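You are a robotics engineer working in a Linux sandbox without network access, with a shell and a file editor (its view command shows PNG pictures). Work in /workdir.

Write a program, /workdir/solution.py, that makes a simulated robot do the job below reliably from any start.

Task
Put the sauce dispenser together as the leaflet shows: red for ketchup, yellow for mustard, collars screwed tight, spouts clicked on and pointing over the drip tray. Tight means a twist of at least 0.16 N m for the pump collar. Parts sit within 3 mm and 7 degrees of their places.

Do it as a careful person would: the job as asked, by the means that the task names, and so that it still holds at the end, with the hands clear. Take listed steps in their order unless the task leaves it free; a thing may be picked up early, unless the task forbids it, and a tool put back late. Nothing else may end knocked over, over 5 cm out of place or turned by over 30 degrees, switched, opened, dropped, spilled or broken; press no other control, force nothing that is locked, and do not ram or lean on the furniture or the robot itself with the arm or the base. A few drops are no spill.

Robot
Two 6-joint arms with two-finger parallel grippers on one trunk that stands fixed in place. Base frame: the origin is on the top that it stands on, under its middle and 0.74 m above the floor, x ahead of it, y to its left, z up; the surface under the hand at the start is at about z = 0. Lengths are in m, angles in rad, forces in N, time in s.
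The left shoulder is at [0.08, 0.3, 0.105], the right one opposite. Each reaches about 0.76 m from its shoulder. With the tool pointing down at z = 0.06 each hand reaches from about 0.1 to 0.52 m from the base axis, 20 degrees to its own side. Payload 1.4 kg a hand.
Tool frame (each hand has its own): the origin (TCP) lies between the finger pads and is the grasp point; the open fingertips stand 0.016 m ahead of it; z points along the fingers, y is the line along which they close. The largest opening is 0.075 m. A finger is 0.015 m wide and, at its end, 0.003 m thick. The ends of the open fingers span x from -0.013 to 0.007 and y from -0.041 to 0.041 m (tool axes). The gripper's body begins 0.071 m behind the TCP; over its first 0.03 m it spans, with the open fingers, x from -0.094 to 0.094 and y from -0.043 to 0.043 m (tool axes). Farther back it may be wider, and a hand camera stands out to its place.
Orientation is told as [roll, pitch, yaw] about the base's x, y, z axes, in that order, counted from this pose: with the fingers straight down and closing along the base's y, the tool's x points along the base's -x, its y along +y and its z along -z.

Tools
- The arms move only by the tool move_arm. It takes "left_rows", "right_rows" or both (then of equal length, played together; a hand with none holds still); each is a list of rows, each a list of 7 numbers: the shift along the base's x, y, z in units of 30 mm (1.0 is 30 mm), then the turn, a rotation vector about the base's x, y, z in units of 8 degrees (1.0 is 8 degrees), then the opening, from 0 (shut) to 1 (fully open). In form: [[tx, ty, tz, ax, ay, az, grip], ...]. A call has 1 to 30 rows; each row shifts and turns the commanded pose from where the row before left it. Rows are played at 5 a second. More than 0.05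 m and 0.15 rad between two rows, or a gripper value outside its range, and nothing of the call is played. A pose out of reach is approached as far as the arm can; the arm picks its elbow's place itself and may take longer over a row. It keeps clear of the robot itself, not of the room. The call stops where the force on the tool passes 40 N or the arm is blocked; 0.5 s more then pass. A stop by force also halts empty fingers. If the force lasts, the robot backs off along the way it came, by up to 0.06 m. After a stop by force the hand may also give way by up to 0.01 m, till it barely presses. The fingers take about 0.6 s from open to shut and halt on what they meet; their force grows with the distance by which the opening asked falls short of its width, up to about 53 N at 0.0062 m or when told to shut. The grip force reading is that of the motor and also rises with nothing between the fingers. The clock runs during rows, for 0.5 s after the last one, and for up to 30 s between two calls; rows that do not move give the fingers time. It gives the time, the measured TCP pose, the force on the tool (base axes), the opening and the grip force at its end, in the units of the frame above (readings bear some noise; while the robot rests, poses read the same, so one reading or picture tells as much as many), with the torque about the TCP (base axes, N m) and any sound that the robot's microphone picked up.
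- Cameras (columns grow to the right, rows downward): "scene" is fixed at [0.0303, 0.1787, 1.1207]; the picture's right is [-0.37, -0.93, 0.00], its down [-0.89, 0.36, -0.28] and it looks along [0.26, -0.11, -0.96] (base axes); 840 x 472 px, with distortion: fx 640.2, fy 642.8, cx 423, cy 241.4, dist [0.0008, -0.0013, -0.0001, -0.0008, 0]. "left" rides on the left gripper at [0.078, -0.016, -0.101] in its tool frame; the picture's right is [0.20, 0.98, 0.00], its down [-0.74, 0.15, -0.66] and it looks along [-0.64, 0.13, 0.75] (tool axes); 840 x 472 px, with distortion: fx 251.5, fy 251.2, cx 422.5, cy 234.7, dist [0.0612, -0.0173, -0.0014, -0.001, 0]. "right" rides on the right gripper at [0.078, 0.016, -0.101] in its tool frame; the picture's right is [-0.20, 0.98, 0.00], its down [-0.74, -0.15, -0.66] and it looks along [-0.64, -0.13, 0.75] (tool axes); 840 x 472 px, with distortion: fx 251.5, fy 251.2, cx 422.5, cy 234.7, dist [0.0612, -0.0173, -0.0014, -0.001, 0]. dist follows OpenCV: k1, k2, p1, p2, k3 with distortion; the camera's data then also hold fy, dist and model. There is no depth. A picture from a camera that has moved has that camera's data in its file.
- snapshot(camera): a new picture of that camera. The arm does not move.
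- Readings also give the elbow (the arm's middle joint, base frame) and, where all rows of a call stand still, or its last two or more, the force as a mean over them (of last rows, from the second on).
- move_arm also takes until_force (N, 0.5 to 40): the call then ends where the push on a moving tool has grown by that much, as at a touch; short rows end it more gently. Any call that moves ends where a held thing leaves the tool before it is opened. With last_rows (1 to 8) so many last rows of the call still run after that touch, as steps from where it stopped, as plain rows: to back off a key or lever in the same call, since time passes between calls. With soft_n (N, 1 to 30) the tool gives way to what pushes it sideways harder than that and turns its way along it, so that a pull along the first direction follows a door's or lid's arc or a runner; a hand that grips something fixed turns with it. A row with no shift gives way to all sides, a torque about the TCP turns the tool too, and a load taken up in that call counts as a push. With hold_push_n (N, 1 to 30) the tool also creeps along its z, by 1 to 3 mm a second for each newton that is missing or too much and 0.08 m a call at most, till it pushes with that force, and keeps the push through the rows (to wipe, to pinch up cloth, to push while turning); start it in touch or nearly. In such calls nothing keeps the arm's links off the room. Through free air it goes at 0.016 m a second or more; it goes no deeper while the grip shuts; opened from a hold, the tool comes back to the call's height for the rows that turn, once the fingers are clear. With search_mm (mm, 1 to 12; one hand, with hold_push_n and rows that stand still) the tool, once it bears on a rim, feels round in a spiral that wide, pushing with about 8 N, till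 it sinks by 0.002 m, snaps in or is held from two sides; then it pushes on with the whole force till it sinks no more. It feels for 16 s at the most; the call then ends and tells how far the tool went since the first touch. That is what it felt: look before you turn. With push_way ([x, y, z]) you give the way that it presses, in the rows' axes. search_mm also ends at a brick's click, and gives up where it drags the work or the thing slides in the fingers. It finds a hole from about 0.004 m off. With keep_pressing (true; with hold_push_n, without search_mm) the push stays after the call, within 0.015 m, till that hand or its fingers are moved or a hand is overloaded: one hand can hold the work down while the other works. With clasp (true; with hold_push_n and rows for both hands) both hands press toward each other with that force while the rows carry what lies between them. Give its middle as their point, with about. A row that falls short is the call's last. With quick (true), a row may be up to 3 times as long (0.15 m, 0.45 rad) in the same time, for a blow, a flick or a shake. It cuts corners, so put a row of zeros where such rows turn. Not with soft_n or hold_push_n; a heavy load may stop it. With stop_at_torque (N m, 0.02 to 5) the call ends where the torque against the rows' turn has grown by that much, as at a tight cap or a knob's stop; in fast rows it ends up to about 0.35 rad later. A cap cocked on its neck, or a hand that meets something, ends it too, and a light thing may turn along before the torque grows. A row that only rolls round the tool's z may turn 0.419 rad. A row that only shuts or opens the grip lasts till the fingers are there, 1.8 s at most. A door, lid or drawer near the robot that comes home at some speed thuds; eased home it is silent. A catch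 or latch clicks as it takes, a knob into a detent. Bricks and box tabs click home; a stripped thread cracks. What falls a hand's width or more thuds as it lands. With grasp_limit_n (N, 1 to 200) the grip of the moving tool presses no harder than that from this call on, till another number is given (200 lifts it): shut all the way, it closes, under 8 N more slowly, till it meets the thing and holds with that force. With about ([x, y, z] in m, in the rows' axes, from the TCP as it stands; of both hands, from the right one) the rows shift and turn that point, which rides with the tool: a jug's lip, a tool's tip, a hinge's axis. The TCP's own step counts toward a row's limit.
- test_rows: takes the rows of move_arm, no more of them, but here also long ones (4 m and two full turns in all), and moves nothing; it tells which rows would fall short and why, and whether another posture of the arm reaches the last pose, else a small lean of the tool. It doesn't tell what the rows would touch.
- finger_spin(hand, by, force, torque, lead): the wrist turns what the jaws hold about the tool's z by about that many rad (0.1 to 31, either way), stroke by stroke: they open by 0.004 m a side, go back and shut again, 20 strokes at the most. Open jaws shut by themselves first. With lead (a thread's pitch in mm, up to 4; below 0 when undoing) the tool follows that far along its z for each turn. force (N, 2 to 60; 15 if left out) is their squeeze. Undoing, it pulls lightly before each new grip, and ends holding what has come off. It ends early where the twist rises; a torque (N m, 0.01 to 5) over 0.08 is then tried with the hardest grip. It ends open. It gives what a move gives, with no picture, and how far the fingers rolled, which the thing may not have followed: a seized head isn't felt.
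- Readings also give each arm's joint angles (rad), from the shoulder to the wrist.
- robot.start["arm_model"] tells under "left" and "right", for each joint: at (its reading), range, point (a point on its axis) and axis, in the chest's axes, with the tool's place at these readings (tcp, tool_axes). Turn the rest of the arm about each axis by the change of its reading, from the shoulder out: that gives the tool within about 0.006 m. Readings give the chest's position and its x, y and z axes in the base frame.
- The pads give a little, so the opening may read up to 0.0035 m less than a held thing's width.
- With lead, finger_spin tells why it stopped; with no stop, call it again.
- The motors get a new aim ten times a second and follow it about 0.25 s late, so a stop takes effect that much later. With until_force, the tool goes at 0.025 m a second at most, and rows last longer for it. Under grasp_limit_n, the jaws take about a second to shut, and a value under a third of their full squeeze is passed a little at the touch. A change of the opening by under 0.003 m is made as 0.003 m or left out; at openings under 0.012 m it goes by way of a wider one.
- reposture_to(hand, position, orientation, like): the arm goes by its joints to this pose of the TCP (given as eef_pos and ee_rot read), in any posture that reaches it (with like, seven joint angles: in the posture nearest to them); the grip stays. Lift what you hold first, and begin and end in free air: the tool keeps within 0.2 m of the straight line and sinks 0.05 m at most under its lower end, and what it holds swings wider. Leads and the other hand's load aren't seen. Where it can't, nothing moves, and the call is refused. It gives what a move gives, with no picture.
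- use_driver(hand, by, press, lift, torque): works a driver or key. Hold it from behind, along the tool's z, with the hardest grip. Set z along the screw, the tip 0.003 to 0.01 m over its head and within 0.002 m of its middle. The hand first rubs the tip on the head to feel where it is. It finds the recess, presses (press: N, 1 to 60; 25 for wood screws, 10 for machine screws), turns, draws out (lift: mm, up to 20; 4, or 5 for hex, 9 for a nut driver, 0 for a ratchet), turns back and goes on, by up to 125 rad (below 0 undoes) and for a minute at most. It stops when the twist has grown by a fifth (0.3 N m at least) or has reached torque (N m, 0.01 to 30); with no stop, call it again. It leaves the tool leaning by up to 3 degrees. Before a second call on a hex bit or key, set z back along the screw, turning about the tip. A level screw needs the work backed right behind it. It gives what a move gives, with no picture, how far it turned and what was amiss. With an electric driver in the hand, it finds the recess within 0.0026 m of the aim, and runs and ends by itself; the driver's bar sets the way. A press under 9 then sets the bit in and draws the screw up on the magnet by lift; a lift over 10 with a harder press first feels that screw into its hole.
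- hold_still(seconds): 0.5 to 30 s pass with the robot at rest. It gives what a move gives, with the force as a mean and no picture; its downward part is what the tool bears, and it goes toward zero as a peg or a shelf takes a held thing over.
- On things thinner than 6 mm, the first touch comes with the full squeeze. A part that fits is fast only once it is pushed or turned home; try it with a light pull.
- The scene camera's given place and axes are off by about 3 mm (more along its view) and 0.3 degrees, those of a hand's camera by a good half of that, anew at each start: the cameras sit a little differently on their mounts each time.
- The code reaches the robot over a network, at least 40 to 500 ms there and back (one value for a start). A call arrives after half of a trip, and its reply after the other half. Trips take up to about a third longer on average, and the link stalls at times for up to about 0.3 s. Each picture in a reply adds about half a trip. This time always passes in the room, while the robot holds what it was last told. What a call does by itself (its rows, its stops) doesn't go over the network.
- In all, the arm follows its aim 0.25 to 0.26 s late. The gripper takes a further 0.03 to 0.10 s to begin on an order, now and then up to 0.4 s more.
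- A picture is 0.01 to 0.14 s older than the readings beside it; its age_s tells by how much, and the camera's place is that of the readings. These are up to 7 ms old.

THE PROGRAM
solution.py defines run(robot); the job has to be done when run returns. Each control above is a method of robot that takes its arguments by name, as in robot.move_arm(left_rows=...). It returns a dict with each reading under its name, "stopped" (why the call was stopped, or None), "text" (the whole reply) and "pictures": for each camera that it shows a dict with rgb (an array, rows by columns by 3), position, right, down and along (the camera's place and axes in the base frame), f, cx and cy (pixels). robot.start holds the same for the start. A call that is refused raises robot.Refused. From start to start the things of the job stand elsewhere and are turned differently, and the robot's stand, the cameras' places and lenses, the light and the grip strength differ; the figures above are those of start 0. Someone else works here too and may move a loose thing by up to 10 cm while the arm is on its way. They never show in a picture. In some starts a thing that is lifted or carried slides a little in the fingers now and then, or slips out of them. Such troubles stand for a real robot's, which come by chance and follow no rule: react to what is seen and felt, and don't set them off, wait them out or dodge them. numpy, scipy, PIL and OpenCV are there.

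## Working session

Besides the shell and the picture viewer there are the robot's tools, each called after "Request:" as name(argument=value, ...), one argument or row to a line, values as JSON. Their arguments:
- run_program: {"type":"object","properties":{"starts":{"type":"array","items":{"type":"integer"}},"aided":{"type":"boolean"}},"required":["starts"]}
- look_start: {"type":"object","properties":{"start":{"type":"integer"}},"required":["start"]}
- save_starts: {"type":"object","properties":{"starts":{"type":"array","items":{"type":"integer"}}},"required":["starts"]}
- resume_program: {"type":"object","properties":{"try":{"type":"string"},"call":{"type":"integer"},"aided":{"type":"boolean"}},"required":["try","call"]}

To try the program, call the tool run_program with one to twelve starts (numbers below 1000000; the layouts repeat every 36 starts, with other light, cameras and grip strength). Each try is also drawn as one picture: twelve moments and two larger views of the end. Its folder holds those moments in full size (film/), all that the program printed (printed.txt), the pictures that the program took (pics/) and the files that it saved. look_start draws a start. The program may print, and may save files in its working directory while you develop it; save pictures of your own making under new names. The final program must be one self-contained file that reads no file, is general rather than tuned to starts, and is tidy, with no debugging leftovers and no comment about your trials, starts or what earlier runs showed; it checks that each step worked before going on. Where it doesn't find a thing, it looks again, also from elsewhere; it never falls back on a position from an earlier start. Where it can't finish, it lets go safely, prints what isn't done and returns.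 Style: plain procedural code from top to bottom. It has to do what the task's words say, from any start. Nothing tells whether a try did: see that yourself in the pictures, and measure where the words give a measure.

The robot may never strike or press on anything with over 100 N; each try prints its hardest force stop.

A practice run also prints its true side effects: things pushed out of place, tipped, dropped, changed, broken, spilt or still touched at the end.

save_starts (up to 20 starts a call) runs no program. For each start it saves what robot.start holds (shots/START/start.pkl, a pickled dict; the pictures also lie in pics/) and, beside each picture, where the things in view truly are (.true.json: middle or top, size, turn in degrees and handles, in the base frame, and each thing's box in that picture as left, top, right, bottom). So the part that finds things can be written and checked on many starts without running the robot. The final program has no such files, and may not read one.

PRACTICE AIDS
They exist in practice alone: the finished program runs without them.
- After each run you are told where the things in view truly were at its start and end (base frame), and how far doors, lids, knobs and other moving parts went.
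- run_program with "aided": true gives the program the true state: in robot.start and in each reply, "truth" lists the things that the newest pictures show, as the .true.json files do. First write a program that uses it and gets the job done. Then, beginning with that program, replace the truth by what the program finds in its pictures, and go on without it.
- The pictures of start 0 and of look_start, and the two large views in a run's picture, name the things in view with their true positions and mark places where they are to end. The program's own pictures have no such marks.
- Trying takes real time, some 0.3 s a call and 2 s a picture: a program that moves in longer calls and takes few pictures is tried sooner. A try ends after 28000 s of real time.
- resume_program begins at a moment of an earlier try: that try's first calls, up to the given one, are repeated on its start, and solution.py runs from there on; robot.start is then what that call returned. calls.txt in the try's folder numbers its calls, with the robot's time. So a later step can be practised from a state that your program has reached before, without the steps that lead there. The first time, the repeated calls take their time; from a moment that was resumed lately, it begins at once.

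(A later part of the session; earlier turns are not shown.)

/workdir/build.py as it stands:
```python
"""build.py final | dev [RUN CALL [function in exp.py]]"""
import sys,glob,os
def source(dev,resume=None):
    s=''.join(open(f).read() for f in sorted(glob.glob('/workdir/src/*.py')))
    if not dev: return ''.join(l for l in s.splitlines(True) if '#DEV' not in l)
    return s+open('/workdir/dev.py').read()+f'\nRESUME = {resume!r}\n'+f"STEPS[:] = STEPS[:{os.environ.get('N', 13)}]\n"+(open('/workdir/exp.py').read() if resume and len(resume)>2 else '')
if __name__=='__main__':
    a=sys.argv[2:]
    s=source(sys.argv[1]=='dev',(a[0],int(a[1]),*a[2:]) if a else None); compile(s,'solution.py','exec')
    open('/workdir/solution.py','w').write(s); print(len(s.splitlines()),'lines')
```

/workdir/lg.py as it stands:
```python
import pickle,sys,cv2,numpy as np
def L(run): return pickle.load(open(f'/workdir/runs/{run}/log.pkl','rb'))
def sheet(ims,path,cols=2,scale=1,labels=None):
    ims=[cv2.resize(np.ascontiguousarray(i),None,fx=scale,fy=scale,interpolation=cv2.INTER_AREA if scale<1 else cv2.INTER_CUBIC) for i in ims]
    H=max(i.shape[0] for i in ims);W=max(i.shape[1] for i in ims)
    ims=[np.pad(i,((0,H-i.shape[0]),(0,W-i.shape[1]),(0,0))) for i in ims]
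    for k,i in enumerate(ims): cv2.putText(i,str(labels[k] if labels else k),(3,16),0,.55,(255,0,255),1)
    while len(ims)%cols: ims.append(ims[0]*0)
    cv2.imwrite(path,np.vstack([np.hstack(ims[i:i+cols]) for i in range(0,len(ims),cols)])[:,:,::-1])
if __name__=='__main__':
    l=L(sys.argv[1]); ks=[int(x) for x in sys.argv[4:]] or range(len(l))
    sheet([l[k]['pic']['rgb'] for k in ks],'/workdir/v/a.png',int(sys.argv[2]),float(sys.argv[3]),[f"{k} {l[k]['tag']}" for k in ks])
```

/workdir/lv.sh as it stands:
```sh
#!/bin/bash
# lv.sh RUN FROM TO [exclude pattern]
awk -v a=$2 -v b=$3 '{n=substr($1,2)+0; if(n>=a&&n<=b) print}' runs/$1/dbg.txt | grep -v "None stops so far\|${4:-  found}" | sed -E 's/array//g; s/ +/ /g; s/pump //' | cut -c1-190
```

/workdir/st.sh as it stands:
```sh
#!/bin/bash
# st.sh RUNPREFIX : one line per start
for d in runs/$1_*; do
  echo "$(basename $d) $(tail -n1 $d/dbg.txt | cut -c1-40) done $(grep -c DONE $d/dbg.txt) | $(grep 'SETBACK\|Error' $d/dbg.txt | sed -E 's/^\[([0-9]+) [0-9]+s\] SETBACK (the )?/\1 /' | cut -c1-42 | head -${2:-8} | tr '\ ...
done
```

Request:
run_program(
  starts=[141,142,147,148,149,150,151,152,153],
  aided=true,
)

```text
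start 141: the program ran to its end; ended at 1740 s after 1056 calls; force stops 0; side effects: none; picture: runs/053_start141/film.png
truly, at the start (base frame, m): sauce dispenser middle [0.232, 0.063, 0.052], turned -45.0 degrees; drip tray middle [0.271, 0.208, 0.011], turned 136.0 degrees; pump barrel middle [0.112, -0.075, 0.049], turned -149.0 degrees; valve ball middle [0.56, 0.016, 0.01], turned -69.0 degrees; pump spring middle [0.426, 0.124, 0.02], turned 42.0 degrees; pump plunger middle [0.395, -0.109, 0.04], turned -12.0 degrees; pump barrel middle [0.323, -0.124, 0.049], turned 44.0 degrees; valve ball middle [0.595, -0.169, 0.01], turned -177.0 degrees; pump spring middle [0.402, -0.002, 0.02], turned -94.0 degrees; pump plunger middle [0.1, 0.02, 0.04], turned -173.0 degrees; pump collar middle [0.158, 0.369, 0.02], turned -172.0 degrees; pump spout middle [-0.072, 0.082, 0.015], turned 98.0 degrees; pump collar middle [0.445, -0.185, 0.02], turned 76.0 degrees; pump spout middle [0.475, 0.074, 0.015], turned 159.0 degrees; leaflet middle [0.473, 0.317, 0.133], turned -44.0 degrees; ball rest middle [0.523, -0.057, 0.007], turned -45.0 degrees
truly, at the end (base frame, m): sauce dispenser middle [0.232, 0.063, 0.052], turned -45.0 degrees; drip tray middle [0.195, 0.025, 0.015], turned 135.0 degrees; pump plunger middle [0.297, 0.042, 0.135], turned -128.0 degrees; pump collar middle [0.297, 0.043, 0.112], turned -170.0 degrees; pump spout middle [0.187, 0.103, 0.178], turned -45.0 degrees; pump collar middle [0.212, 0.127, 0.112], turned 131.0 degrees; pump spout middle [0.272, 0.018, 0.178], turned -45.0 degrees; leaflet middle [0.473, 0.317, 0.133], turned -44.0 degrees; utensil crock middle [0.078, 0.757, 0.085], turned -49.0 degrees
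Setback: the hand can't get to the spout
The dispenser is put together.

start 142: the program ran to its end; ended at 1529 s after 795 calls; force stops 0; side effects: none; picture: runs/053_start142/film.png
truly, at the start (base frame, m): sauce dispenser middle [0.256, 0.42, 0.052], turned -91.0 degrees; drip tray middle [0.38, 0.706, 0.011], turned 29.0 degrees; pump barrel middle [0.21, 0.739, 0.049], turned 154.0 degrees; valve ball middle [0.135, 0.165, 0.01], turned 154.0 degrees; pump spring middle [0.107, 0.459, 0.02], turned 108.0 degrees; pump plunger middle [0.349, -0.001, 0.04], turned 2.0 degrees; pump barrel middle [0.398, 0.344, 0.049], turned 49.0 degrees; valve ball middle [0.253, 0.115, 0.01], turned 60.0 degrees; pump spring middle [0.194, 0.204, 0.02], turned -116.0 degrees; pump plunger middle [0.212, 0.586, 0.04], turned 87.0 degrees; pump collar middle [0.405, 0.474, 0.02], turned 155.0 degrees; pump spout middle [0.183, 0.657, 0.015], turned 95.0 degrees; pump collar middle [0.34, 0.224, 0.02], turned -175.0 degrees; pump spout middle [0.111, 0.053, 0.015], turned -45.0 degrees; leaflet middle [0.571, 0.34, 0.133], turned -89.0 degrees; ball rest middle [0.38, 0.09, 0.007], turned -90.0 degrees
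truly, at the end (base frame, m): sauce dispenser middle [0.255, 0.42, 0.052], turned -91.0 degrees; drip tray middle [0.204, 0.421, 0.015], turned 88.0 degrees; pump barrel middle [0.288, 0.479, 0.078], turned 135.0 degrees; valve ball middle [0.135, 0.165, 0.01], turned 154.0 degrees; pump plunger middle [0.349, -0.001, 0.04], turned 2.0 degrees; pump barrel middle [0.367, 0.453, 0.02], turned 16.0 degrees; valve ball middle [0.253, 0.115, 0.01], turned 60.0 degrees; pump spring middle [0.194, 0.204, 0.02], turned -116.0 degrees; pump collar middle [0.41, 0.476, 0.02], turned 155.0 degrees; pump spout middle [0.183, 0.657, 0.015], turned 95.0 degrees; pump collar middle [0.34, 0.224, 0.02], turned -175.0 degrees; pump spout middle [0.111, 0.053, 0.015], turned -45.0 degrees; leaflet middle [0.571, 0.34, 0.133], turned -89.0 degrees
Setback: the barrel slipped out of the fingers
Setback: the barrel is nowhere to be seen
Setback: the barrel is nowhere to be seen
Setback: the barrel is nowhere to be seen
Setback: the barrel is nowhere to be seen
Setback: the barrel is nowhere to be seen
Setback: the barrel is nowhere to be seen
Setback: the barrel is nowhere to be seen
Setback: the barrel is nowhere to be seen
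Not done: barrel (yellow), ball (red), ball (yellow), spring (red), spring (yellow), plunger (red), plunger (yellow), collar (red), collar (yellow), spout (red), spout (yellow)

start 147: the program ran to its end; ended at 1664 s after 1178 calls; force stops 0; side effects: none; picture: runs/053_start147/film.png
truly, at the start (base frame, m): sauce dispenser middle [0.468, 0.114, 0.052], turned 135.0 degrees; drip tray middle [0.696, 0.244, 0.011], turned -137.0 degrees; pump barrel middle [0.61, 0.36, 0.049], turned 60.0 degrees; valve ball middle [0.276, -0.041, 0.01], turned 154.0 degrees; pump spring middle [0.376, 0.408, 0.02], turned 8.0 degrees; pump plunger middle [0.583, -0.019, 0.04], turned 33.0 degrees; pump barrel middle [0.242, 0.033, 0.049], turned 67.0 degrees; valve ball middle [0.441, -0.086, 0.01], turned -147.0 degrees; pump spring middle [0.367, 0.293, 0.02], turned -178.0 degrees; pump plunger middle [0.781, 0.179, 0.04], turned 106.0 degrees; pump collar middle [0.719, 0.394, 0.02], turned -127.0 degrees; pump spout middle [0.527, 0.309, 0.015], turned 69.0 degrees; pump collar middle [0.172, -0.11, 0.02], turned 6.0 degrees; pump spout middle [0.306, -0.327, 0.015], turned -79.0 degrees; ball rest middle [0.297, -0.17, 0.007], turned -135.0 degrees; yellow mustard refill middle [0.233, -0.587, 0.13], turned -130.0 degrees
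truly, at the end (base frame, m): sauce dispenser middle [0.467, 0.112, 0.052], turned 134.0 degrees; drip tray middle [0.506, 0.147, 0.015], turned -47.0 degrees; pump plunger middle [0.486, 0.047, 0.135], turned 3.0 degrees; pump plunger middle [0.403, 0.133, 0.135], turned 52.0 degrees; pump collar middle [0.403, 0.133, 0.112], turned -163.0 degrees; pump spout middle [0.512, 0.071, 0.178], turned 133.0 degrees; pump collar middle [0.486, 0.046, 0.112], turned 42.0 degrees; pump spout middle [0.429, 0.157, 0.178], turned 131.0 degrees; yellow mustard refill middle [0.233, -0.587, 0.13], turned -130.0 degrees; ball rest middle [0.297, -0.17, 0.007], turned -135.0 degrees
Setback: the hand can't get to the plunger
Setback: the collar isn't in its place
The dispenser is put together.

start 148: the program ran to its end; ended at 1622 s after 1005 calls; force stops 0; side effects: none; picture: runs/053_start148/film.png
truly, at the start (base frame, m): sauce dispenser middle [0.359, 0.026, 0.052], turned -93.0 degrees; drip tray middle [0.475, 0.422, 0.011], turned -91.0 degrees; pump barrel middle [0.441, 0.235, 0.049], turned -127.0 degrees; valve ball middle [0.373, -0.232, 0.01], turned -28.0 degrees; pump spring middle [0.549, 0.047, 0.02], turned -149.0 degrees; pump plunger middle [0.45, -0.137, 0.04], turned 153.0 degrees; pump barrel middle [0.299, -0.163, 0.049], turned 106.0 degrees; valve ball middle [0.566, -0.321, 0.01], turned 70.0 degrees; pump spring middle [0.554, -0.049, 0.02], turned 123.0 degrees; pump plunger middle [0.572, 0.335, 0.04], turned -34.0 degrees; pump collar middle [0.308, 0.418, 0.02], turned -39.0 degrees; pump spout middle [0.27, 0.228, 0.015], turned -89.0 degrees; pump collar middle [0.336, -0.305, 0.02], turned 110.0 degrees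; pump spout middle [0.193, 0.017, 0.015], turned 180.0 degrees; ball rest middle [0.48, -0.26, 0.007], turned -90.0 degrees; leaflet middle [0.705, 0.012, 0.133], turned -90.0 degrees
truly, at the end (base frame, m): sauce dispenser middle [0.359, 0.026, 0.052], turned -93.0 degrees; drip tray middle [0.306, 0.027, 0.015], turned 88.0 degrees; pump plunger middle [0.393, 0.085, 0.135], turned 166.0 degrees; pump plunger middle [0.388, -0.035, 0.135], turned -85.0 degrees; pump collar middle [0.393, 0.084, 0.112], turned -116.0 degrees; pump spout middle [0.358, 0.086, 0.178], turned -92.0 degrees; pump collar middle [0.388, -0.036, 0.112], turned 125.0 degrees; pump spout middle [0.353, -0.034, 0.178], turned -92.0 degrees
Setback: the spring won't go into its place
Setback: the collar has been moved
The dispenser is put together.

start 149: the program ran to its end; ended at 1568 s after 854 calls; force stops 0; side effects: none; picture: runs/053_start149/film.png
truly, at the start (base frame, m): sauce dispenser middle [0.375, 0.015, 0.052], turned -89.0 degrees; drip tray middle [0.485, 0.363, 0.011], turned -168.0 degrees; pump barrel middle [0.249, 0.229, 0.049], turned -66.0 degrees; valve ball middle [0.475, -0.147, 0.01], turned -148.0 degrees; pump spring middle [0.481, 0.272, 0.02], turned -44.0 degrees; pump plunger middle [0.267, -0.263, 0.04], turned 170.0 degrees; pump barrel middle [0.38, -0.176, 0.049], turned 31.0 degrees; valve ball middle [0.527, 0.049, 0.01], turned -119.0 degrees; pump spring middle [0.252, -0.039, 0.02], turned -98.0 degrees; pump plunger middle [0.172, 0.153, 0.04], turned -47.0 degrees; pump collar middle [0.424, 0.198, 0.02], turned -176.0 degrees; pump spout middle [0.519, 0.131, 0.015], turned 2.0 degrees; pump collar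 middle [0.277, -0.397, 0.02], turned -173.0 degrees; pump spout middle [0.523, -0.033, 0.015], turned 0.0 degrees; ball rest middle [0.48, -0.26, 0.007], turned -90.0 degrees; leaflet middle [0.686, 0.05, 0.133], turned -86.0 degrees
truly, at the end (base frame, m): sauce dispenser middle [0.375, 0.015, 0.052], turned -89.0 degrees; drip tray middle [0.322, 0.012, 0.015], turned 92.0 degrees; pump plunger middle [0.404, 0.076, 0.135], turned -119.0 degrees; pump plunger middle [0.408, -0.044, 0.135], turned -80.0 degrees; pump collar middle [0.405, 0.076, 0.112], turned -161.0 degrees; pump spout middle [0.369, 0.074, 0.178], turned -87.0 degrees; pump collar middle [0.408, -0.044, 0.112], turned -77.0 degrees; pump spout middle [0.373, -0.045, 0.178], turned -88.0 degrees
The dispenser is put together.

start 150: the program ran to its end; ended at 1454 s after 920 calls; force stops 0; side effects: none; picture: runs/053_start150/film.png
truly, at the start (base frame, m): sauce dispenser middle [0.246, 0.048, 0.052], turned -173.0 degrees; drip tray middle [0.407, 0.357, 0.011], turned -90.0 degrees; pump barrel middle [0.289, 0.331, 0.049], turned 150.0 degrees; valve ball middle [0.476, -0.208, 0.01], turned -18.0 degrees; pump spring middle [0.5, 0.231, 0.02], turned -82.0 degrees; pump plunger middle [0.521, -0.065, 0.04], turned -33.0 degrees; pump barrel middle [0.444, 0.125, 0.049], turned -75.0 degrees; valve ball middle [0.488, -0.163, 0.01], turned -6.0 degrees; pump spring middle [0.195, -0.115, 0.02], turned 40.0 degrees; pump plunger middle [0.146, 0.209, 0.04], turned -164.0 degrees; pump collar middle [0.196, 0.44, 0.02], turned -6.0 degrees; pump spout middle [0.287, 0.248, 0.015], turned -99.0 degrees; pump collar middle [0.344, -0.093, 0.02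], turned -175.0 degrees; pump spout middle [0.313, -0.322, 0.015], turned -44.0 degrees; ball rest middle [0.43, -0.21, 0.007], turned -90.0 degrees; leaflet middle [0.659, 0.154, 0.133], turned -92.0 degrees
truly, at the end (base frame, m): sauce dispenser middle [0.246, 0.048, 0.052], turned -174.0 degrees; drip tray middle [0.24, 0.1, 0.015], turned -173.0 degrees; pump plunger middle [0.309, 0.023, 0.135], turned -16.0 degrees; pump plunger middle [0.19, 0.01, 0.135], turned 174.0 degrees; pump collar middle [0.309, 0.023, 0.112], turned -142.0 degrees; pump spout middle [0.305, 0.058, 0.178], turned -174.0 degrees; pump collar middle [0.19, 0.01, 0.112], turned -170.0 degrees; pump spout middle [0.185, 0.045, 0.178], turned -173.0 degrees
The dispenser is put together.

start 151: the program ran to its end; ended at 1793 s after 1158 calls; force stops 0; side effects: none; picture: runs/053_start151/film.png
truly, at the start (base frame, m): sauce dispenser middle [0.333, 0.298, 0.052], turned 9.0 degrees; drip tray middle [0.779, 0.31, 0.011], turned -37.0 degrees; pump barrel middle [0.614, 0.352, 0.049], turned -150.0 degrees; valve ball middle [0.272, -0.183, 0.01], turned -46.0 degrees; pump spring middle [0.46, 0.172, 0.02], turned -87.0 degrees; pump plunger middle [0.554, 0.076, 0.04], turned -136.0 degrees; pump barrel middle [0.232, -0.246, 0.049], turned -28.0 degrees; valve ball middle [0.438, -0.054, 0.01], turned -57.0 degrees; pump spring middle [0.267, 0.066, 0.02], turned -13.0 degrees; pump plunger middle [0.559, 0.191, 0.04], turned 92.0 degrees; pump collar middle [0.631, 0.502, 0.02], turned 103.0 degrees; pump spout middle [0.437, 0.512, 0.015], turned -148.0 degrees; pump collar middle [0.469, 0.017, 0.02], turned 129.0 degrees; pump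 spout middle [0.149, -0.038, 0.015], turned -39.0 degrees; ball rest middle [0.297, -0.099, 0.007], turned -135.0 degrees; yellow mustard refill middle [0.233, -0.516, 0.13], turned -130.0 degrees
truly, at the end (base frame, m): sauce dispenser middle [0.333, 0.298, 0.052], turned 9.0 degrees; drip tray middle [0.342, 0.246, 0.015], turned -171.0 degrees; pump plunger middle [0.268, 0.319, 0.135], turned -67.0 degrees; pump plunger middle [0.387, 0.339, 0.135], turned 105.0 degrees; pump collar middle [0.387, 0.339, 0.112], turned 105.0 degrees; pump spout middle [0.273, 0.285, 0.178], turned 8.0 degrees; pump collar middle [0.268, 0.32, 0.112], turned -169.0 degrees; pump spout middle [0.392, 0.304, 0.178], turned 8.0 degrees; yellow mustard refill middle [0.233, -0.516, 0.13], turned -130.0 degrees
Setback: the tray won't go into its recess
Setback: the tray slipped out of the fingers
Setback: the ball has been moved
Setback: the ball is no longer where it was
The dispenser is put together.

start 152: the program ran to its end; ended at 1602 s after 1089 calls; force stops 0; side effects: none; picture: runs/053_start152/film.png
truly, at the start (base frame, m): sauce dispenser middle [0.288, 0.055, 0.052], turned 176.0 degrees; drip tray middle [0.59, 0.48, 0.011], turned -167.0 degrees; pump barrel middle [0.524, 0.17, 0.049], turned 18.0 degrees; valve ball middle [0.319, -0.265, 0.01], turned 60.0 degrees; pump spring middle [0.331, 0.403, 0.02], turned -91.0 degrees; pump plunger middle [0.561, -0.066, 0.04], turned -101.0 degrees; pump barrel middle [0.388, -0.242, 0.049], turned -22.0 degrees; valve ball middle [0.483, -0.279, 0.01], turned -173.0 degrees; pump spring middle [0.201, -0.08, 0.02], turned -140.0 degrees; pump plunger middle [0.469, 0.228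, 0.04], turned 178.0 degrees; pump collar middle [0.246, 0.393, 0.02], turned -24.0 degrees; pump spout middle [0.166, 0.222, 0.015], turned 6.0 degrees; pump collar middle [0.384, -0.136, 0.02], turned -5.0 degrees; pump spout middle [0.489, 0.019, 0.015], turned 53.0 degrees; ball rest middle [0.48, -0.16, 0.007], turned -90.0 degrees; leaflet middle [0.703, 0.171, 0.133], turned -90.0 degrees
truly, at the end (base frame, m): sauce dispenser middle [0.288, 0.055, 0.052], turned 176.0 degrees; drip tray middle [0.291, 0.106, 0.015], turned 176.0 degrees; pump plunger middle [0.346, 0.019, 0.135], turned -73.0 degrees; pump plunger middle [0.226, 0.027, 0.135], turned 134.0 degrees; pump collar middle [0.346, 0.02, 0.112], turned -131.0 degrees; pump spout middle [0.349, 0.054, 0.178], turned 175.0 degrees; pump collar middle [0.226, 0.027, 0.112], turned 31.0 degrees; pump spout middle [0.229, 0.062, 0.178], turned 175.0 degrees
Setback: no free way for the arm
Setback: the hand can't get to the spout
The dispenser is put together.

start 153: the program ran to its end; ended at 1728 s after 879 calls; force stops 0; side effects: none; picture: runs/053_start153/film.png
truly, at the start (base frame, m): sauce dispenser middle [0.344, 0.056, 0.052], turned 14.0 degrees; drip tray middle [0.566, 0.318, 0.011], turned -75.0 degrees; pump barrel middle [0.15, 0.141, 0.049], turned -152.0 degrees; valve ball middle [0.33, -0.265, 0.01], turned 40.0 degrees; pump spring middle [0.36, 0.223, 0.02], turned 6.0 degrees; pump plunger middle [0.45, -0.177, 0.04], turned -121.0 degrees; pump barrel middle [0.526, 0.085, 0.049], turned -111.0 degrees; valve ball middle [0.263, -0.237, 0.01], turned -92.0 degrees; pump spring middle [0.504, 0.019, 0.02], turned -3.0 degrees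; pump plunger middle [0.266, 0.311, 0.04], turned 129.0 degrees; pump collar middle [0.441, 0.283, 0.02], turned 165.0 degrees; pump spout middle [0.274, 0.416, 0.015], turned -173.0 degrees; pump collar middle [0.531, -0.103, 0.02], turned 55.0 degrees; pump spout middle [0.281, -0.155, 0.015], turned 27.0 degrees; ball rest middle [0.48, -0.26, 0.007], turned -90.0 degrees; leaflet middle [0.699, -0.022, 0.133], turned -88.0 degrees
truly, at the end (base frame, m): sauce dispenser middle [0.344, 0.056, 0.052], turned 14.0 degrees; drip tray middle [0.358, 0.004, 0.015], turned 14.0 degrees; pump barrel middle [0.277, 0.072, 0.078], turned 58.0 degrees; valve ball middle [0.33, -0.265, 0.01], turned 40.0 degrees; pump spring middle [0.36, 0.223, 0.02], turned 6.0 degrees; pump plunger middle [0.45, -0.177, 0.04], turned -121.0 degrees; pump barrel middle [0.487, 0.169, 0.02], turned 71.0 degrees; valve ball middle [0.263, -0.237, 0.01], turned -92.0 degrees; pump spring middle [0.515, -0.012, 0.013], turned 36.0 degrees; pump plunger middle [0.266, 0.311, 0.04], turned 129.0 degrees; pump collar middle [0.441, 0.283, 0.02], turned 165.0 degrees; pump spout middle [0.274, 0.416, 0.015], turned -173.0 degrees; pump collar middle [0.531, -0.103, 0.02], turned 55.0 degrees; pump spout middle [0.281, -0.155, 0.015], turned 27.0 degrees
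Setback: the barrel slipped out of the fingers
Setback: the barrel slipped out of the fingers
Setback: the barrel is no longer where it was
Setback: the barrel is no longer where it was
Setback: no free way for the arm
Setback: the hand can't get to the barrel
Setback: the barrel is no longer where it was
Setback: no hand can reach the barrel
Setback: no hand can bring the barrel to its place
Setback: no hand can reach the barrel
Setback: no hand can reach the barrel
Setback: no hand can reach the barrel
Setback: no hand can reach the barrel
Setback: no hand can bring the barrel to its place
Setback: no hand can reach the barrel
Setback: no hand can reach the barrel
Setback: no hand can reach the barrel
Setback: no hand can reach the barrel
Setback: no hand can bring the barrel to its place
Setback: no hand can reach the barrel
Setback: no hand can reach the barrel
Setback: no hand can reach the barrel
Setback: no hand can reach the barrel
Setback: no hand can bring the barrel to its place
Not done: barrel (yellow), ball (red), ball (yellow), spring (red), spring (yellow), plunger (red), plunger (yellow), collar (red), collar (yellow), spout (red), spout (yellow)
```

```bash
cd /workdir; ./st.sh 053; ./lv.sh 053_start142 195 420 "  miss" | head -40; python3 show.py 053_start142 | tr ' ' '\n' | tail -n +30 | head -40 | tr '\n' ' '
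```

```text
053_start141 [1056 1740s] cpu 121 rss 450 done 13 | 899 hand can't get to the spout;
053_start142 [795 1528s] cpu 201 rss 426 done 2 | 181 barrel slipped out of the fingers;350 barrel is nowhere to be seen;413 barrel is nowhere to be seen;477 barrel is nowhere to be seen;540 barrel is nowhere to be seen;603 barrel is nowhere to be seen;667 barrel is nowhere to be seen;731 barrel is nowhere to be seen;
053_start147 [1178 1663s] cpu 112 rss 439 done 13 | 504 hand can't get to the plunger;677 collar isn't in its place;
053_start148 [1005 1622s] cpu 93 rss 448 done 13 | 406 spring won't go into its place;758 collar has been moved;
053_start149 [854 1566s] cpu 99 rss 447 done 13 | 
053_start150 [920 1453s] cpu 90 rss 439 done 13 | 
053_start151 [1158 1792s] cpu 134 rss 428 done 13 | 200 tray won't go into its recess;274 tray slipped out of the fingers;474 ball has been moved;487 ball is no longer where it was;
053_start152 [1089 1602s] cpu 116 rss 450 done 13 | 1007 no free way for the arm;1007 hand can't get to the spout;
053_start153 [879 1728s] cpu 212 rss 445 done 2 | 148 barrel slipped out of the fingers;187 barrel slipped out of the fingers;266 barrel is no longer where it was;352 barrel is no longer where it was;436 no free way for the arm;436 hand can't get to the barrel;441 barrel is no longer where it was;633 no hand can reach the barrel;
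[247 448s] PICK barrel left 1.24 tilt 21 21 at [0.211 0.743] to [0.289 0.482 0.031] 
[251 454s] loose barrel 0.54 0.79 [-3.713 2.446 0. ] err [-2.3 6.8 -0.5]
[256 460s] loose barrel 0.51 0.75 [-0.525 0.153 0. ] err [-2.8 6.9 -0.5]
[265 468s] lifted 34.8 held 0.44 0.79 [ 0.243 -0.237 0.728 -0.198 -1.047 -0.003] err [-2.1 6.2 0.6]
[267 474s] high bear 0.91 [-0.531 1.199 -0.754 0.307 -0.041 -0.08 ] held 0.76 0.82 [-0.691 -0.325 0.874 -0.216 -0.282 0.002] rel (([ 0.5, 0.3, -1.2]), 1) aim [0. 0. 0.]
[274 478s] lined 2 2 0.8 bear 0.92 [-0.857 1.751 -1.128 0.341 0.151 0.202] held 0.84 0.85 [-0.733 -0.303 0.808 -0.159 -0.174 0.003] rel (([ 0.6, 1. , -0.5]), 0)
[279 483s] sunk True [205.6, 202.1, 198.1, 193.1] [ -0.041 -0.246 -10.093] [ -0.148 -0.23 -10.093]
[285 492s] lowered [ 0.651 -0.106 0.108] [0.1, 1.6, 1.1]
[288 495s] seated 0.79 [-0.536 -0.092 0.896 0.582 -0.592 0. ] bear 0.78 [ 0.194 2.739 -1.778 0.202 0.059 -0.022] ('barrel', [0.288, 0.479, 0.078], 135.0, 0, [0.029, 0.126])
[288 495s] DONE barrel red
[350 621s] SETBACK the barrel is nowhere to be seen
[413 749s] SETBACK the barrel is nowhere to be seen
172:loose 175:loose 180:held 189:scene 194:scene 197:again 200:again 203:again 206:around 206:around 211:around 217:around 223:around 223:around 228:around 234:around 240:around 240:around 245:around 245:around 251:loose 256:loose 265:held 267:high 274:hover 288:seated 293:scene 298:scene 301:again 304:again 307:again 310:around 310:around 315:around 321:around 326:around 326:around 331:around 337:around 343:around 
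```

```bash
cd /workdir && grep -n "DONE barrel red" runs/053_start153/dbg.txt; awk '/DONE barrel red/{f=1} f' runs/053_start153/dbg.txt | grep -v "  miss" | cut -c1-170 | head -70;  python3 show.py 053_start153 | tr ' ' '\n' | tail -n +30 | head -60 | tr '\n' ' '
```

```text
120:[260 489s] DONE barrel red
[260 489s] DONE barrel red
[261 489s] PICK barrel left 7.67 tilt 49 57 at [0.548 0.02 ] to [0.393 0.1   0.031] lying
[266 512s]     refit barrel [0.35 0.   0.   0.3  0.   0.   0.31 0.   0.31]
[266 512s]     refit barrel [0.38 0.31 0.32 0.31 0.31 0.34 0.35 0.28 0.33]
[266 512s]   loose barrel 0.0 0.35 [-3.503 -2.558 -0.   ] err [  8.4   0.7 -20.9]
[266 512s] SETBACK the barrel is no longer where it was
[346 686s]   found barrel None [1.29 1.24 0.76] [0.548 0.02 ] err [ 10.6   1.6 -20.9]
[346 686s] PICK barrel left 9.66 tilt 49 57 at [0.548 0.02 ] to [0.393 0.1   0.031] lying
[352 716s]     refit barrel [0.34 0.   0.   0.   0.   0.39 0.34 0.   0.05]
[352 716s]     refit barrel [0.4  0.32 0.37 0.25 0.32 0.   0.35 0.25 0.33]
[352 716s]   loose barrel -0.03 0.39 [-3.09   3.638  0.   ] err [  7.7   5.4 -20.9]
[352 716s] SETBACK the barrel is no longer where it was
[432 890s]   found barrel None [1.27 1.26 0.77] [0.479 0.088] err [ 10.3   2.1 -20.9]
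[432 890s] PICK barrel right 7.75 tilt 42 7 at [0.479 0.088] to [ 0.304 -0.318  0.018] lying
[435 906s]   NOTE move_arm None right hand out of reach, approached as far as the arm can: row 5 (row 5: joint 4 at its end (1 is at the shoulder); short by 0.031 m and 0
[436 908s]   NOTE move_arm None right hand out of reach, approached as far as the arm can: row 1 (row 1: joint 4 at its end (1 is at the shoulder); short by 0.031 m and 0
[436 910s] SETBACK no free way for the arm
[436 910s] SETBACK the hand can't get to the barrel
[437 910s] PICK barrel right 12.76 tilt 42 7 at [0.479 0.088] to [ 0.256 -0.402  0.018] lying
[441 931s]     refit barrel [0.27 0.31 0.2  0.24 0.2  0.3  0.35 0.22 0.21]
[441 931s]     refit barrel [0.14 0.21 0.18 0.17 0.24 0.16 0.16 0.11 0.16]
[441 931s]   loose barrel -0.16 0.35 [-10.826 -15.163  -0.   ] err [-49.1 -39.1   0.1]
[441 931s] SETBACK the barrel is no longer where it was
[461 965s]   lost spring None -0.02 4.16 [0.504 0.019]
[461 965s]   found barrel None [1.29 0.97] [0.513 0.109] err [-2.3  0.   0.1]
[461 965s]   found spring None [1.22 1.22 1.01 0.97] [0.503 0.003] err [-0.2 -0.9 -0.3]
[461 965s] DRAG barrel left 3.941817374393208 0 30 45
[465 977s]     refit barrel [0.39 0.41 0.36 0.38 0.4  0.37 0.39 0.31 0.41]
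[465 977s]   loose barrel 0.6 0.87 [-0.005 -1.549  0.   ] err [-2.3 -1.5  0.1]
[474 989s]   on top [66.8, 57.3, 56.4, 53.9, 53.4] [-0.793  2.8   -5.463]
[475 995s]   dragged [4.2, -1.6, -0.1] ('pump barrel', [0.555, 0.082, 0.021], 61.0, 86, [-0.014, 0.056])
[495 1028s]   found barrel None [0.9 0.9] [0.49  0.103] err [-3.5  2.8  0.1]
[495 1028s] DRAG barrel left 3.9736185304051066 0 30 45
[501 1039s]     refit barrel [0.54 0.88 0.59 0.88 0.88 0.88 0.52 0.56 0.52]
[501 1039s]     refit barrel [0.37 0.35 0.33 0.39 0.37 0.35 0.35 0.36 0.36]
[501 1039s]   loose barrel 0.52 0.88 [ 1.772 -2.853  0.   ] err [-1.9 -0.6  0.1]
[512 1054s]   on top [66.2, 61.8, 61.6, 56.3, 56.1, 53.2, 52.6] [-1.515  1.639 -6.066]
[513 1060s]   dragged [4.5, -2.7, 0.2] ('pump barrel', [0.54, 0.086, 0.021], 73.0, 86, [-0.01, 0.052])
[591 1223s]   found barrel None [1.23 1.22 1.18 1.16] [0.483 0.089] err [0.  0.1 0.1]
[591 1223s] DRAG barrel left 4.133477285800521 0 30 -75
[597 1241s]     refit barrel [0.54 0.91 0.91 0.62 0.91 0.59 0.92]
[597 1241s]     refit barrel [0.45 0.42 0.47 0.35 0.43 0.5  0.35 0.36 0.46]
[597 1241s]   loose barrel 0.51 0.92 [-2.883 -0.664 -0.   ] err [-2.8 -0.5  0.1]
[612 1261s]   on top [63.2, 62.9, 58.6, 58.4, 53.6, 53.3, 52.3, 51.8] [ 0.822  0.725 -6.984]
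[613 1266s]   dragged [4.5, -2.2, 4.1] ('pump barrel', [0.529, 0.076, 0.021], 73.0, 86, [-0.008, 0.05])
[633 1299s]   found barrel None [1.43 1.1 ] [0.438 0.187] err [-2.7  3.2  1.1]
[633 1299s] SETBACK no hand can reach the barrel
[633 1299s] SETBACK no hand can bring the barrel to its place
[653 1334s]   found barrel None [1.22 1.05] [0.438 0.186] err [-3.   2.1  1.1]
[653 1334s] SETBACK no hand can reach the barrel
[673 1369s]   found barrel None [1.17 1.08] [0.438 0.188] err [-2.8  3.5  1.1]
[673 1369s] SETBACK no hand can reach the barrel
[693 1404s]   found barrel None [1.24 1.08] [0.438 0.187] err [-2.7  3.1  1.1]
[693 1404s] SETBACK no hand can reach the barrel
[713 1438s]   found barrel None [1.22 1.06] [0.438 0.187] err [-2.6  2.6  1.1]
[713 1438s] SETBACK no hand can reach the barrel
[713 1438s] SETBACK no hand can bring the barrel to its place
[735 1476s]   found barrel None [1.17 1.11] [0.438 0.187] err [-3.1  2.5  1.1]
[735 1476s] SETBACK no hand can reach the barrel
[755 1510s]   found barrel None [1.13 1.11] [0.438 0.187] err [-2.8  3.   1.1]
[755 1510s] SETBACK no hand can reach the barrel
[777 1548s]   found barrel None [1.19 1.09] [0.438 0.186] err [-3.2  2.   1.1]
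[777 1548s] SETBACK no hand can reach the barrel
[797 1582s]   found barrel None [1.17 1.02] [0.438 0.186] err [-3.   1.9  1.1]
[797 1582s] SETBACK no hand can reach the barrel
[797 1582s] SETBACK no hand can bring the barrel to its place
[817 1616s]   found barrel None [1.18 1.09] [0.438 0.187] err [-2.8  3.2  1.1]
[817 1616s] SETBACK no hand can reach the barrel
[837 1651s]   found barrel None [1.21 1.08] [0.438 0.187] err [-3.   2.6  1.1]
[837 1651s] SETBACK no hand can reach the barrel
141:loose 147:held 155:scene 160:scene 163:again 166:again 169:again 175:loose 178:loose 186:held 195:scene 200:scene 203:again 206:again 209:again 213:loose 217:loose 232:held 235:high 246:hover 260:seated 266:loose 274:scene 279:scene 282:again 285:again 288:again 291:around 296:around 301:around 306:around 311:around 316:around 321:around 326:around 331:around 336:around 341:around 346:around 352:loose 360:scene 365:scene 368:again 371:again 374:again 377:around 382:around 387:around 392:around 397:around 402:around 407:around 412:around 417:around 422:around 427:around 432:around 441:loose 447:scene 452:scene 
```

```bash
cd /workdir && ./lv.sh 053_start153 135 215 "  miss" | head -30; python3 show.py 053_start153 160 163 166 266 352 441 -r -c 2 -s 1; cp v/a.png v/b.png;  python3 show.py 053_start142 194 197 200 203 293 298 -r -c 2 -s 1
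```

```text
[137 282s] loose barrel 0.67 0.83 [ 1.182 -0.619 0. ] err [-0.7 -0.8 -0.5]
[141 288s] loose barrel 0.67 0.79 [-0.652 0.18 0. ] err [-1.3 -0.6 -0.5]
[147 296s] slid? 0.66 0.76 [-0.107 -0.113 0.159 -0.417 0.066 0.001]
[147 296s] lifted 35.0 held 0.60 0.66 [ 0.066 0.425 -0.125 -0.692 0.178 0.005] err [-1. -0.5 -0.7]
[148 296s] NOTE move_arm stopped in row 11 (left hand): the held thing left the tool; the commanded pose is now the measured one stopped in row 11 (left hand): the held thing left the tool; 
[148 300s] SETBACK the barrel slipped out of the fingers
[169 334s] found barrel None [1.29 0.73 0.73] [0.074 0.143] err [-3.9 1.5 0.1]
[169 334s] PICK barrel left 1.58 tilt 33 33 at [0.525 0.085] to [0.277 0.072 0.031] 
[175 350s] loose barrel 0.43 0.88 [-1.918 -1.279 0. ] err [-3. -1.4 -0.5]
[178 354s] loose barrel 0.34 0.83 [-0.599 -1.384 0. ] err [-3.6 -2.8 -0.5]
[186 364s] lifted 34.6 held 0.36 0.82 [ 0.609 0.895 0.45 0.593 -0.336 -0.005] err [-2.8 -1.1 0.3]
[187 364s] NOTE move_arm stopped in row 10 (left hand): the held thing left the tool; the commanded pose is now the measured one heard: thud | stopped in row 10 (left hand): the held thing l
[187 369s] SETBACK the barrel slipped out of the fingers
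[209 405s] found barrel None [1.21 1.17 1.16 1.06] [0.548 0.02 ] err [ 10.4 1.7 -20.9]
[209 405s] PICK barrel left 3.15 tilt 31 78 at [0.074 0.143] to [0.277 0.072 0.031] lying
[213 417s] refit barrel [0.39 0.84 0.84 0.66 0.84 0.74 0.73 0.84 0.35]
[213 417s] refit barrel [0.36 0.62 0.43 0.43 0.54 0.49 0.57 0.47 0.46]
[213 417s] loose barrel 0.66 0.84 [ 0.252 -4.564 -0. ] err [-3.7 -3. 0.1]
```

View /workdir/v/a.png

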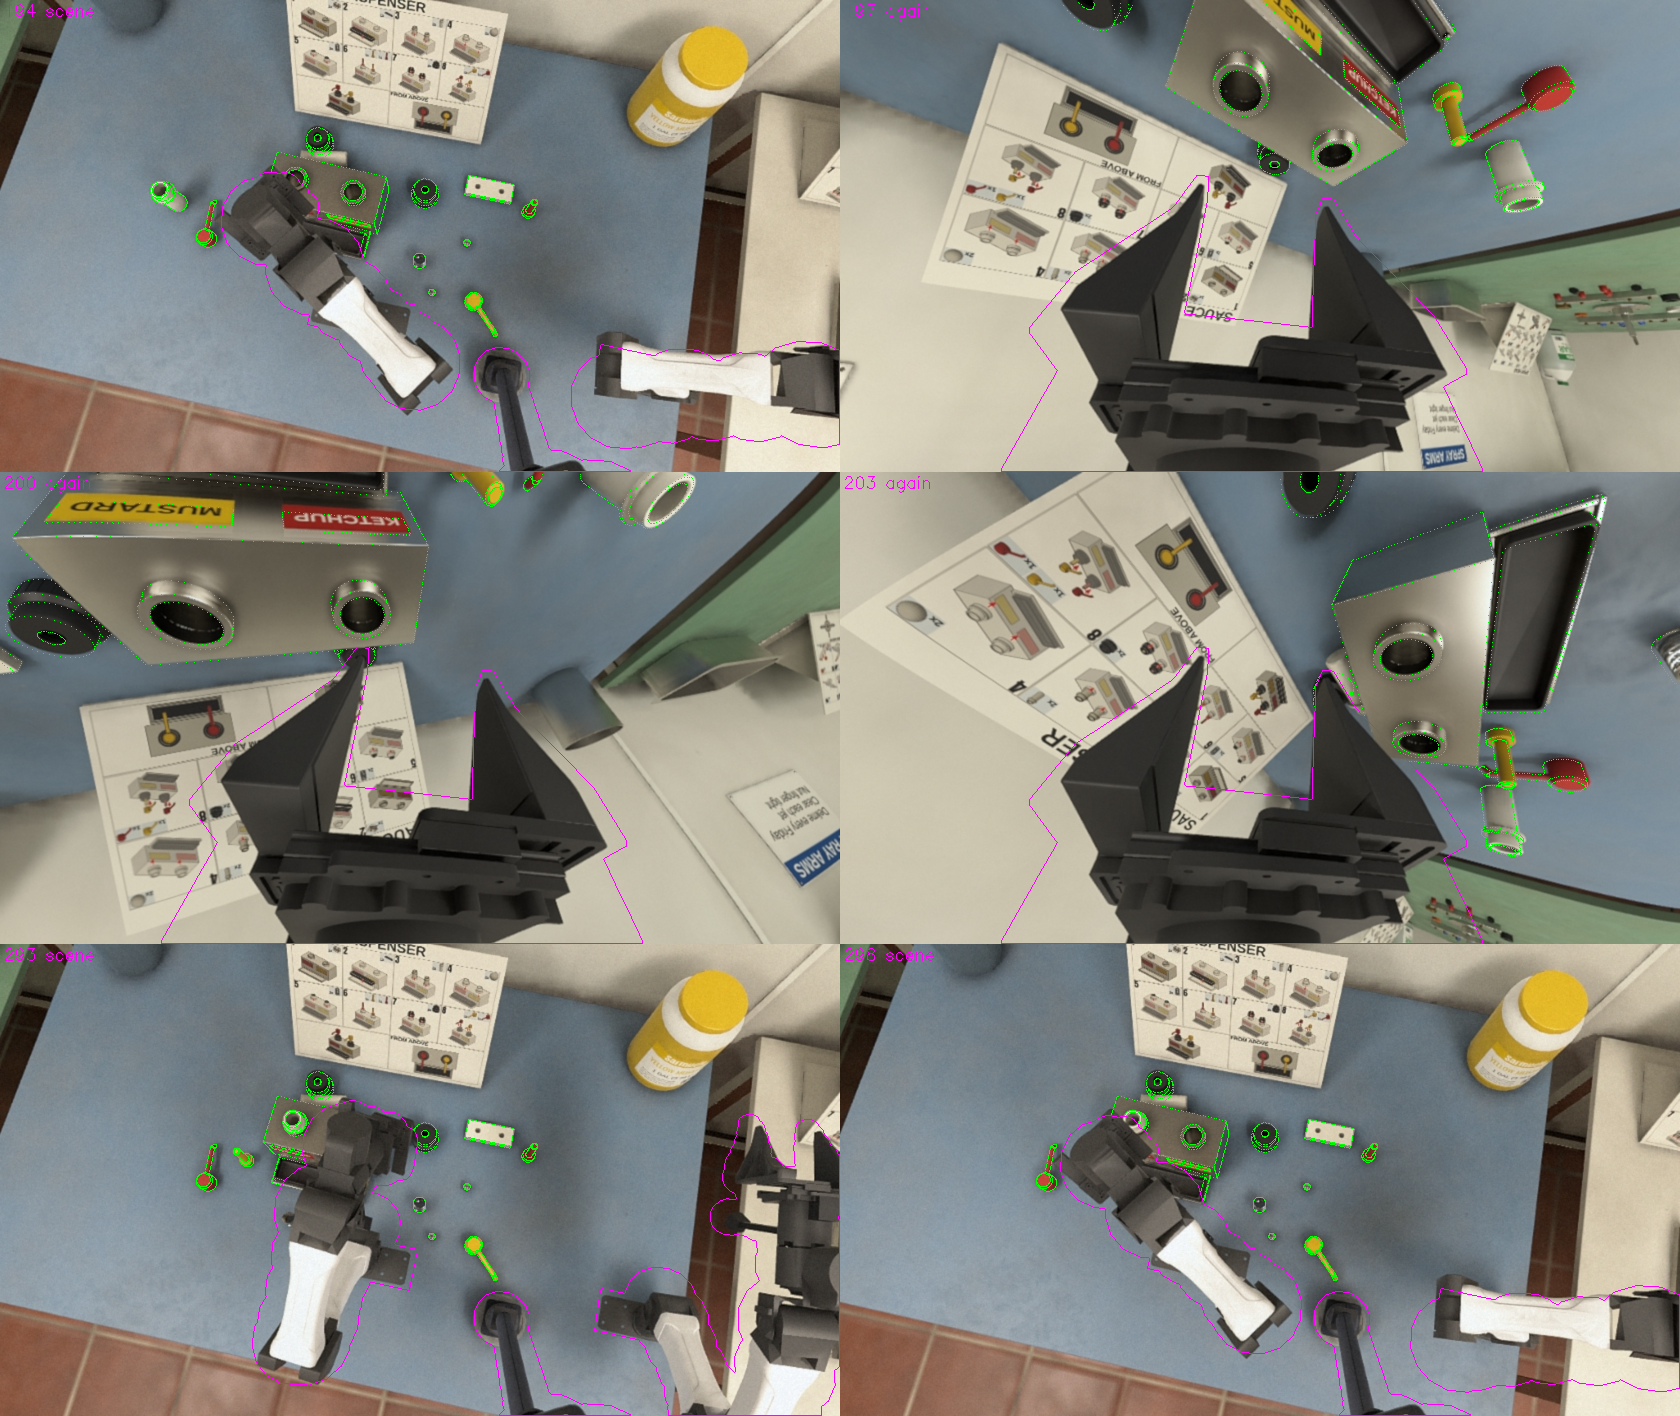

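View /workdir/v/b.png

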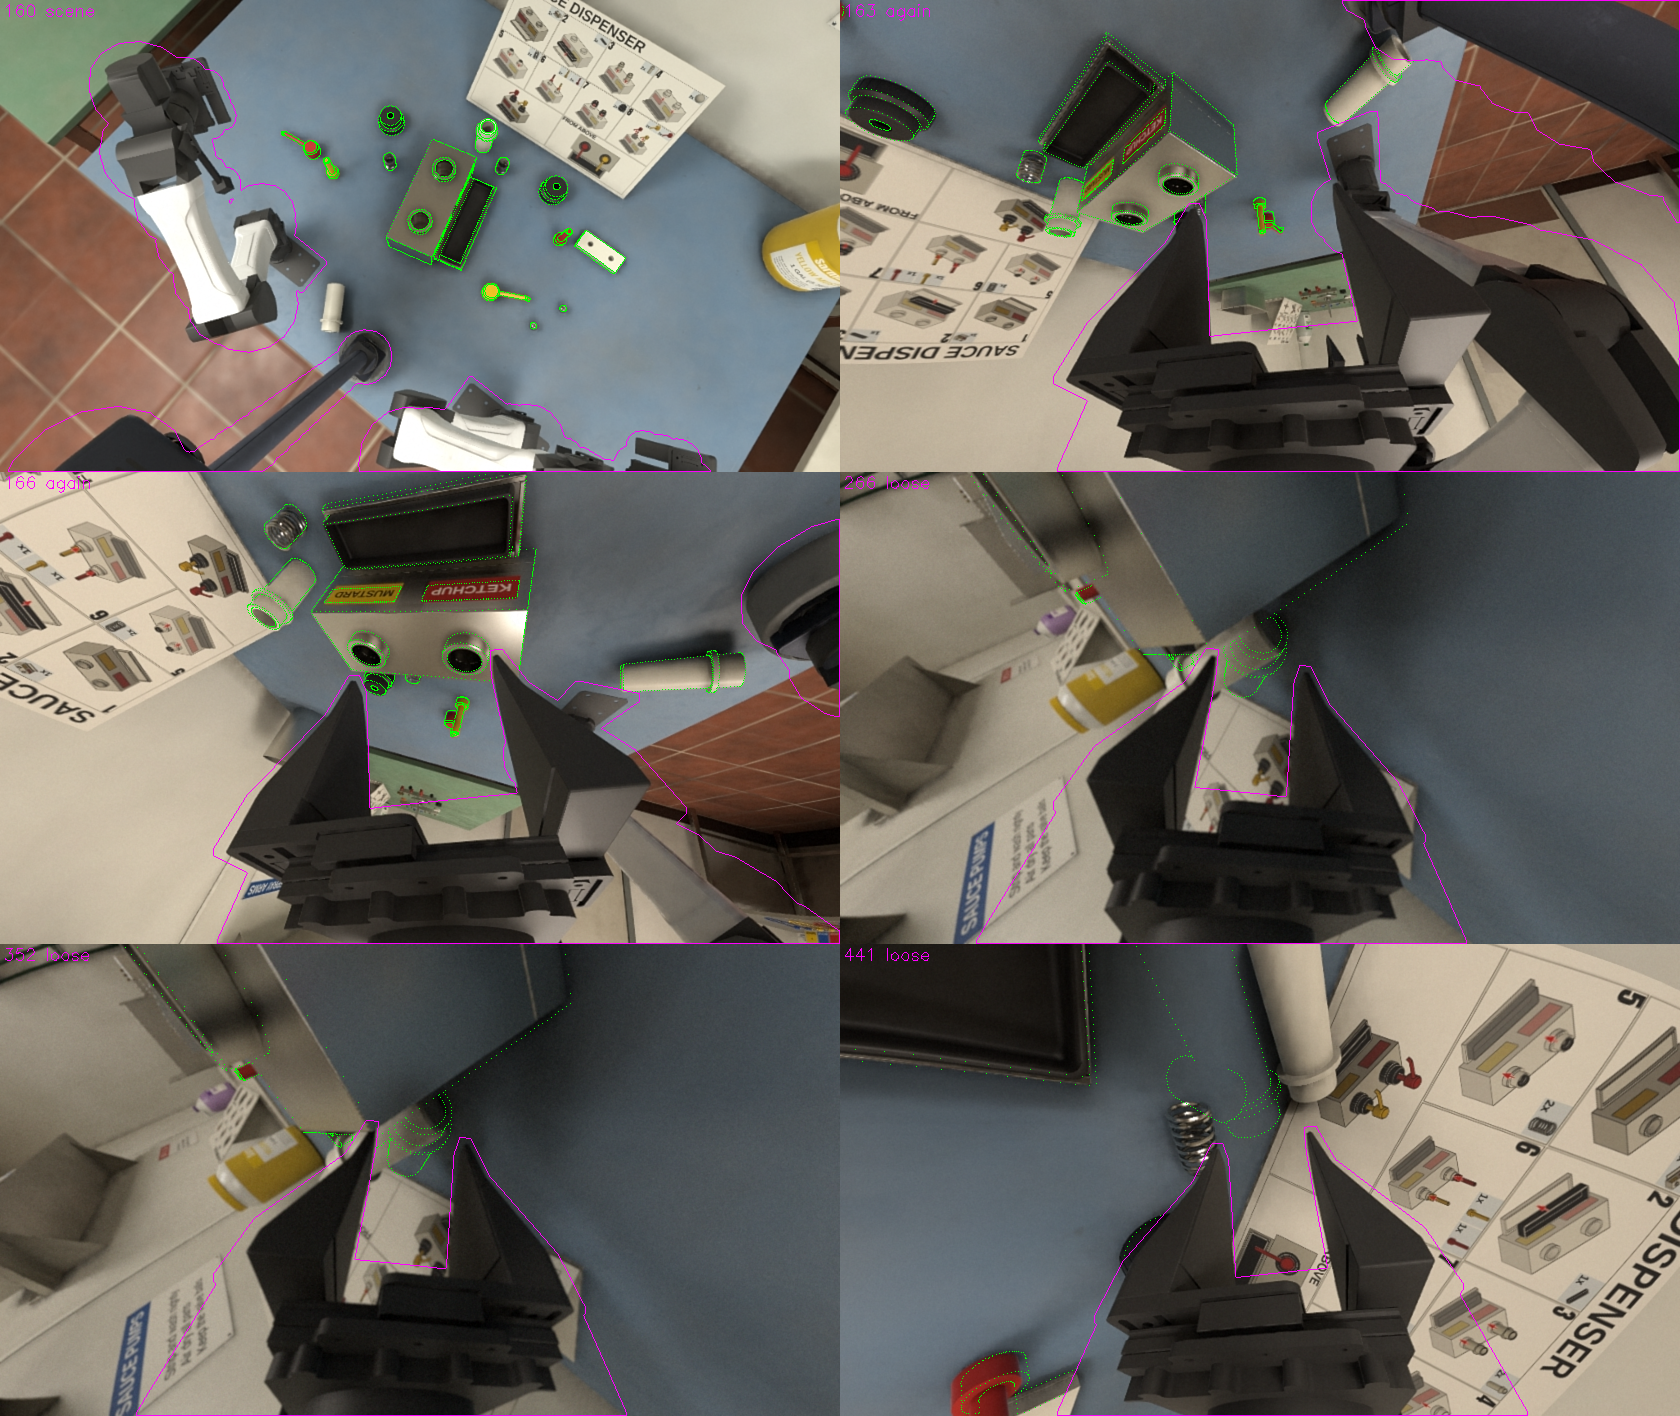

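```bash
cd /workdir && grep -A1 "calibration" runs/053_start142/dbg.txt runs/052_start142/dbg.txt | sed -E 's/array//g; s/ +/ /g' | cut -c1-330;  ./lv.sh 053_start142 165 182 | head
```

```text
runs/053_start142/dbg.txt:[30 59s] calibration [0.81 0.82 0.82 0.82 0.85 0.85 0.85]
runs/053_start142/dbg.txt-[30 59s] {'left': (([ 0.15, -0.23, -0.14, 1.92, -2.14, 2.66]), ([ 6.2, 8.7, -1.8, 0.4, 0.9, -0.6])), 'right': (([ 0.16, -0.39, -0.15, -3.47, -3.07, -2.65]), ([-9.8, -1.3, 3. , -0.1, -1.2, -0.4]))}
--
runs/053_start142/dbg.txt:[65 131s] calibration [0.82 0.82 0.82 0.81 0.85 0.85 0.32 0.83 0.8 0.74 0.84 0.83 0.85 0.82 0.76 0.84 0.85]
runs/053_start142/dbg.txt-[65 131s] {'left': (([ 0.91, -0.27, -0.23, 2.2 , -2.9 , 2. ]), ([ 8.3, 7.2, -3.3, -0.5, 0. , -1.1])), 'right': (([ 0.71, 0.34, -0.21, -4.02, -3.33, 0.15]), ([-19.1, 4.8, 5.7, -0.4, -1. , -0.6]))}
--
runs/052_start142/dbg.txt:[30 60s] calibration [0.81 0.81 0.82 0.8 0.86 0.85 0.83]
runs/052_start142/dbg.txt-[30 60s] {'left': (([ 0.1 , -0.2 , -0.14, 1.9 , -2.17, 2.6 ]), ([ 5.8, 9.1, -1.6, 0.4, 0.8, -0.6])), 'right': (([ 0.22, -0.43, -0.16, -3.32, -3.75, -2.36]), ([-8.6, -0.8, 3.1, -0.1, -1.4, -0.5]))}
--
runs/052_start142/dbg.txt:[65 135s] calibration [0.82 0.82 0.82 0.8 0.86 0.84 0.33 0.83 0.8 0.77 0.84 0.83 0.83 0.83 0.77 0.85 0.85]
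runs/052_start142/dbg.txt-[65 135s] {'left': (([ 0.88, -0.26, -0.22, 2.18, -2.9 , 2.02]), ([ 8.1, 7.4, -3.2, -0.9, 0. , -0.9])), 'right': (([ 0.71, 0.2 , -0.16, -3.97, -3.36, 0.14]), ([-18.8, 5.3, 5.1, -0.4, -1.1, -0.1]))}
[165 297s] slid True [ 1.2 -3.4 1.8] (-2, 0) [0.2 0.1 5.4] [ 0.2 -2.1 -0.9] [-1.6, 3.0, 1.6]
[168 300s] seated 0.92 [-0.205 -0.62 3.426 -0.362 -0.106 -0.083] bear 0.73 [-1.986 1.606 -0.355 0.119 0.083 0.338] ('drip tray', [0.204, 0.421, 0.015], 88.0, 0, [0.004, 0.026])
[168 300s] DONE tray front
[169 300s] PICK barrel left 1.21 tilt 30 30 at [0.397 0.347] to [0.289 0.482 0.031] 
[172 308s] loose barrel 0.25 0.87 [ 0.308 -0.224 0. ] err [-0.4 2.7 -0.5]
[175 311s] loose barrel 0.18 0.83 [0.464 0.42 0. ] err [ 0. 3.1 -0.5]
[177 313s] miss [ 1.194 -0.107 -1.297]
[180 316s] lifted 33.9 held 0.54 0.88 [ 0.153 0.081 -0.258 0.841 0.564 -0.012] err [0.1 4.2 0.2]
[181 316s] NOTE move_arm stopped in row 7 (left hand): the held thing left the tool; the commanded pose is now the measured one stopped in row 7 (left hand): the held thing left the tool; th
[181 318s] SETBACK the barrel slipped out of the fingers
```

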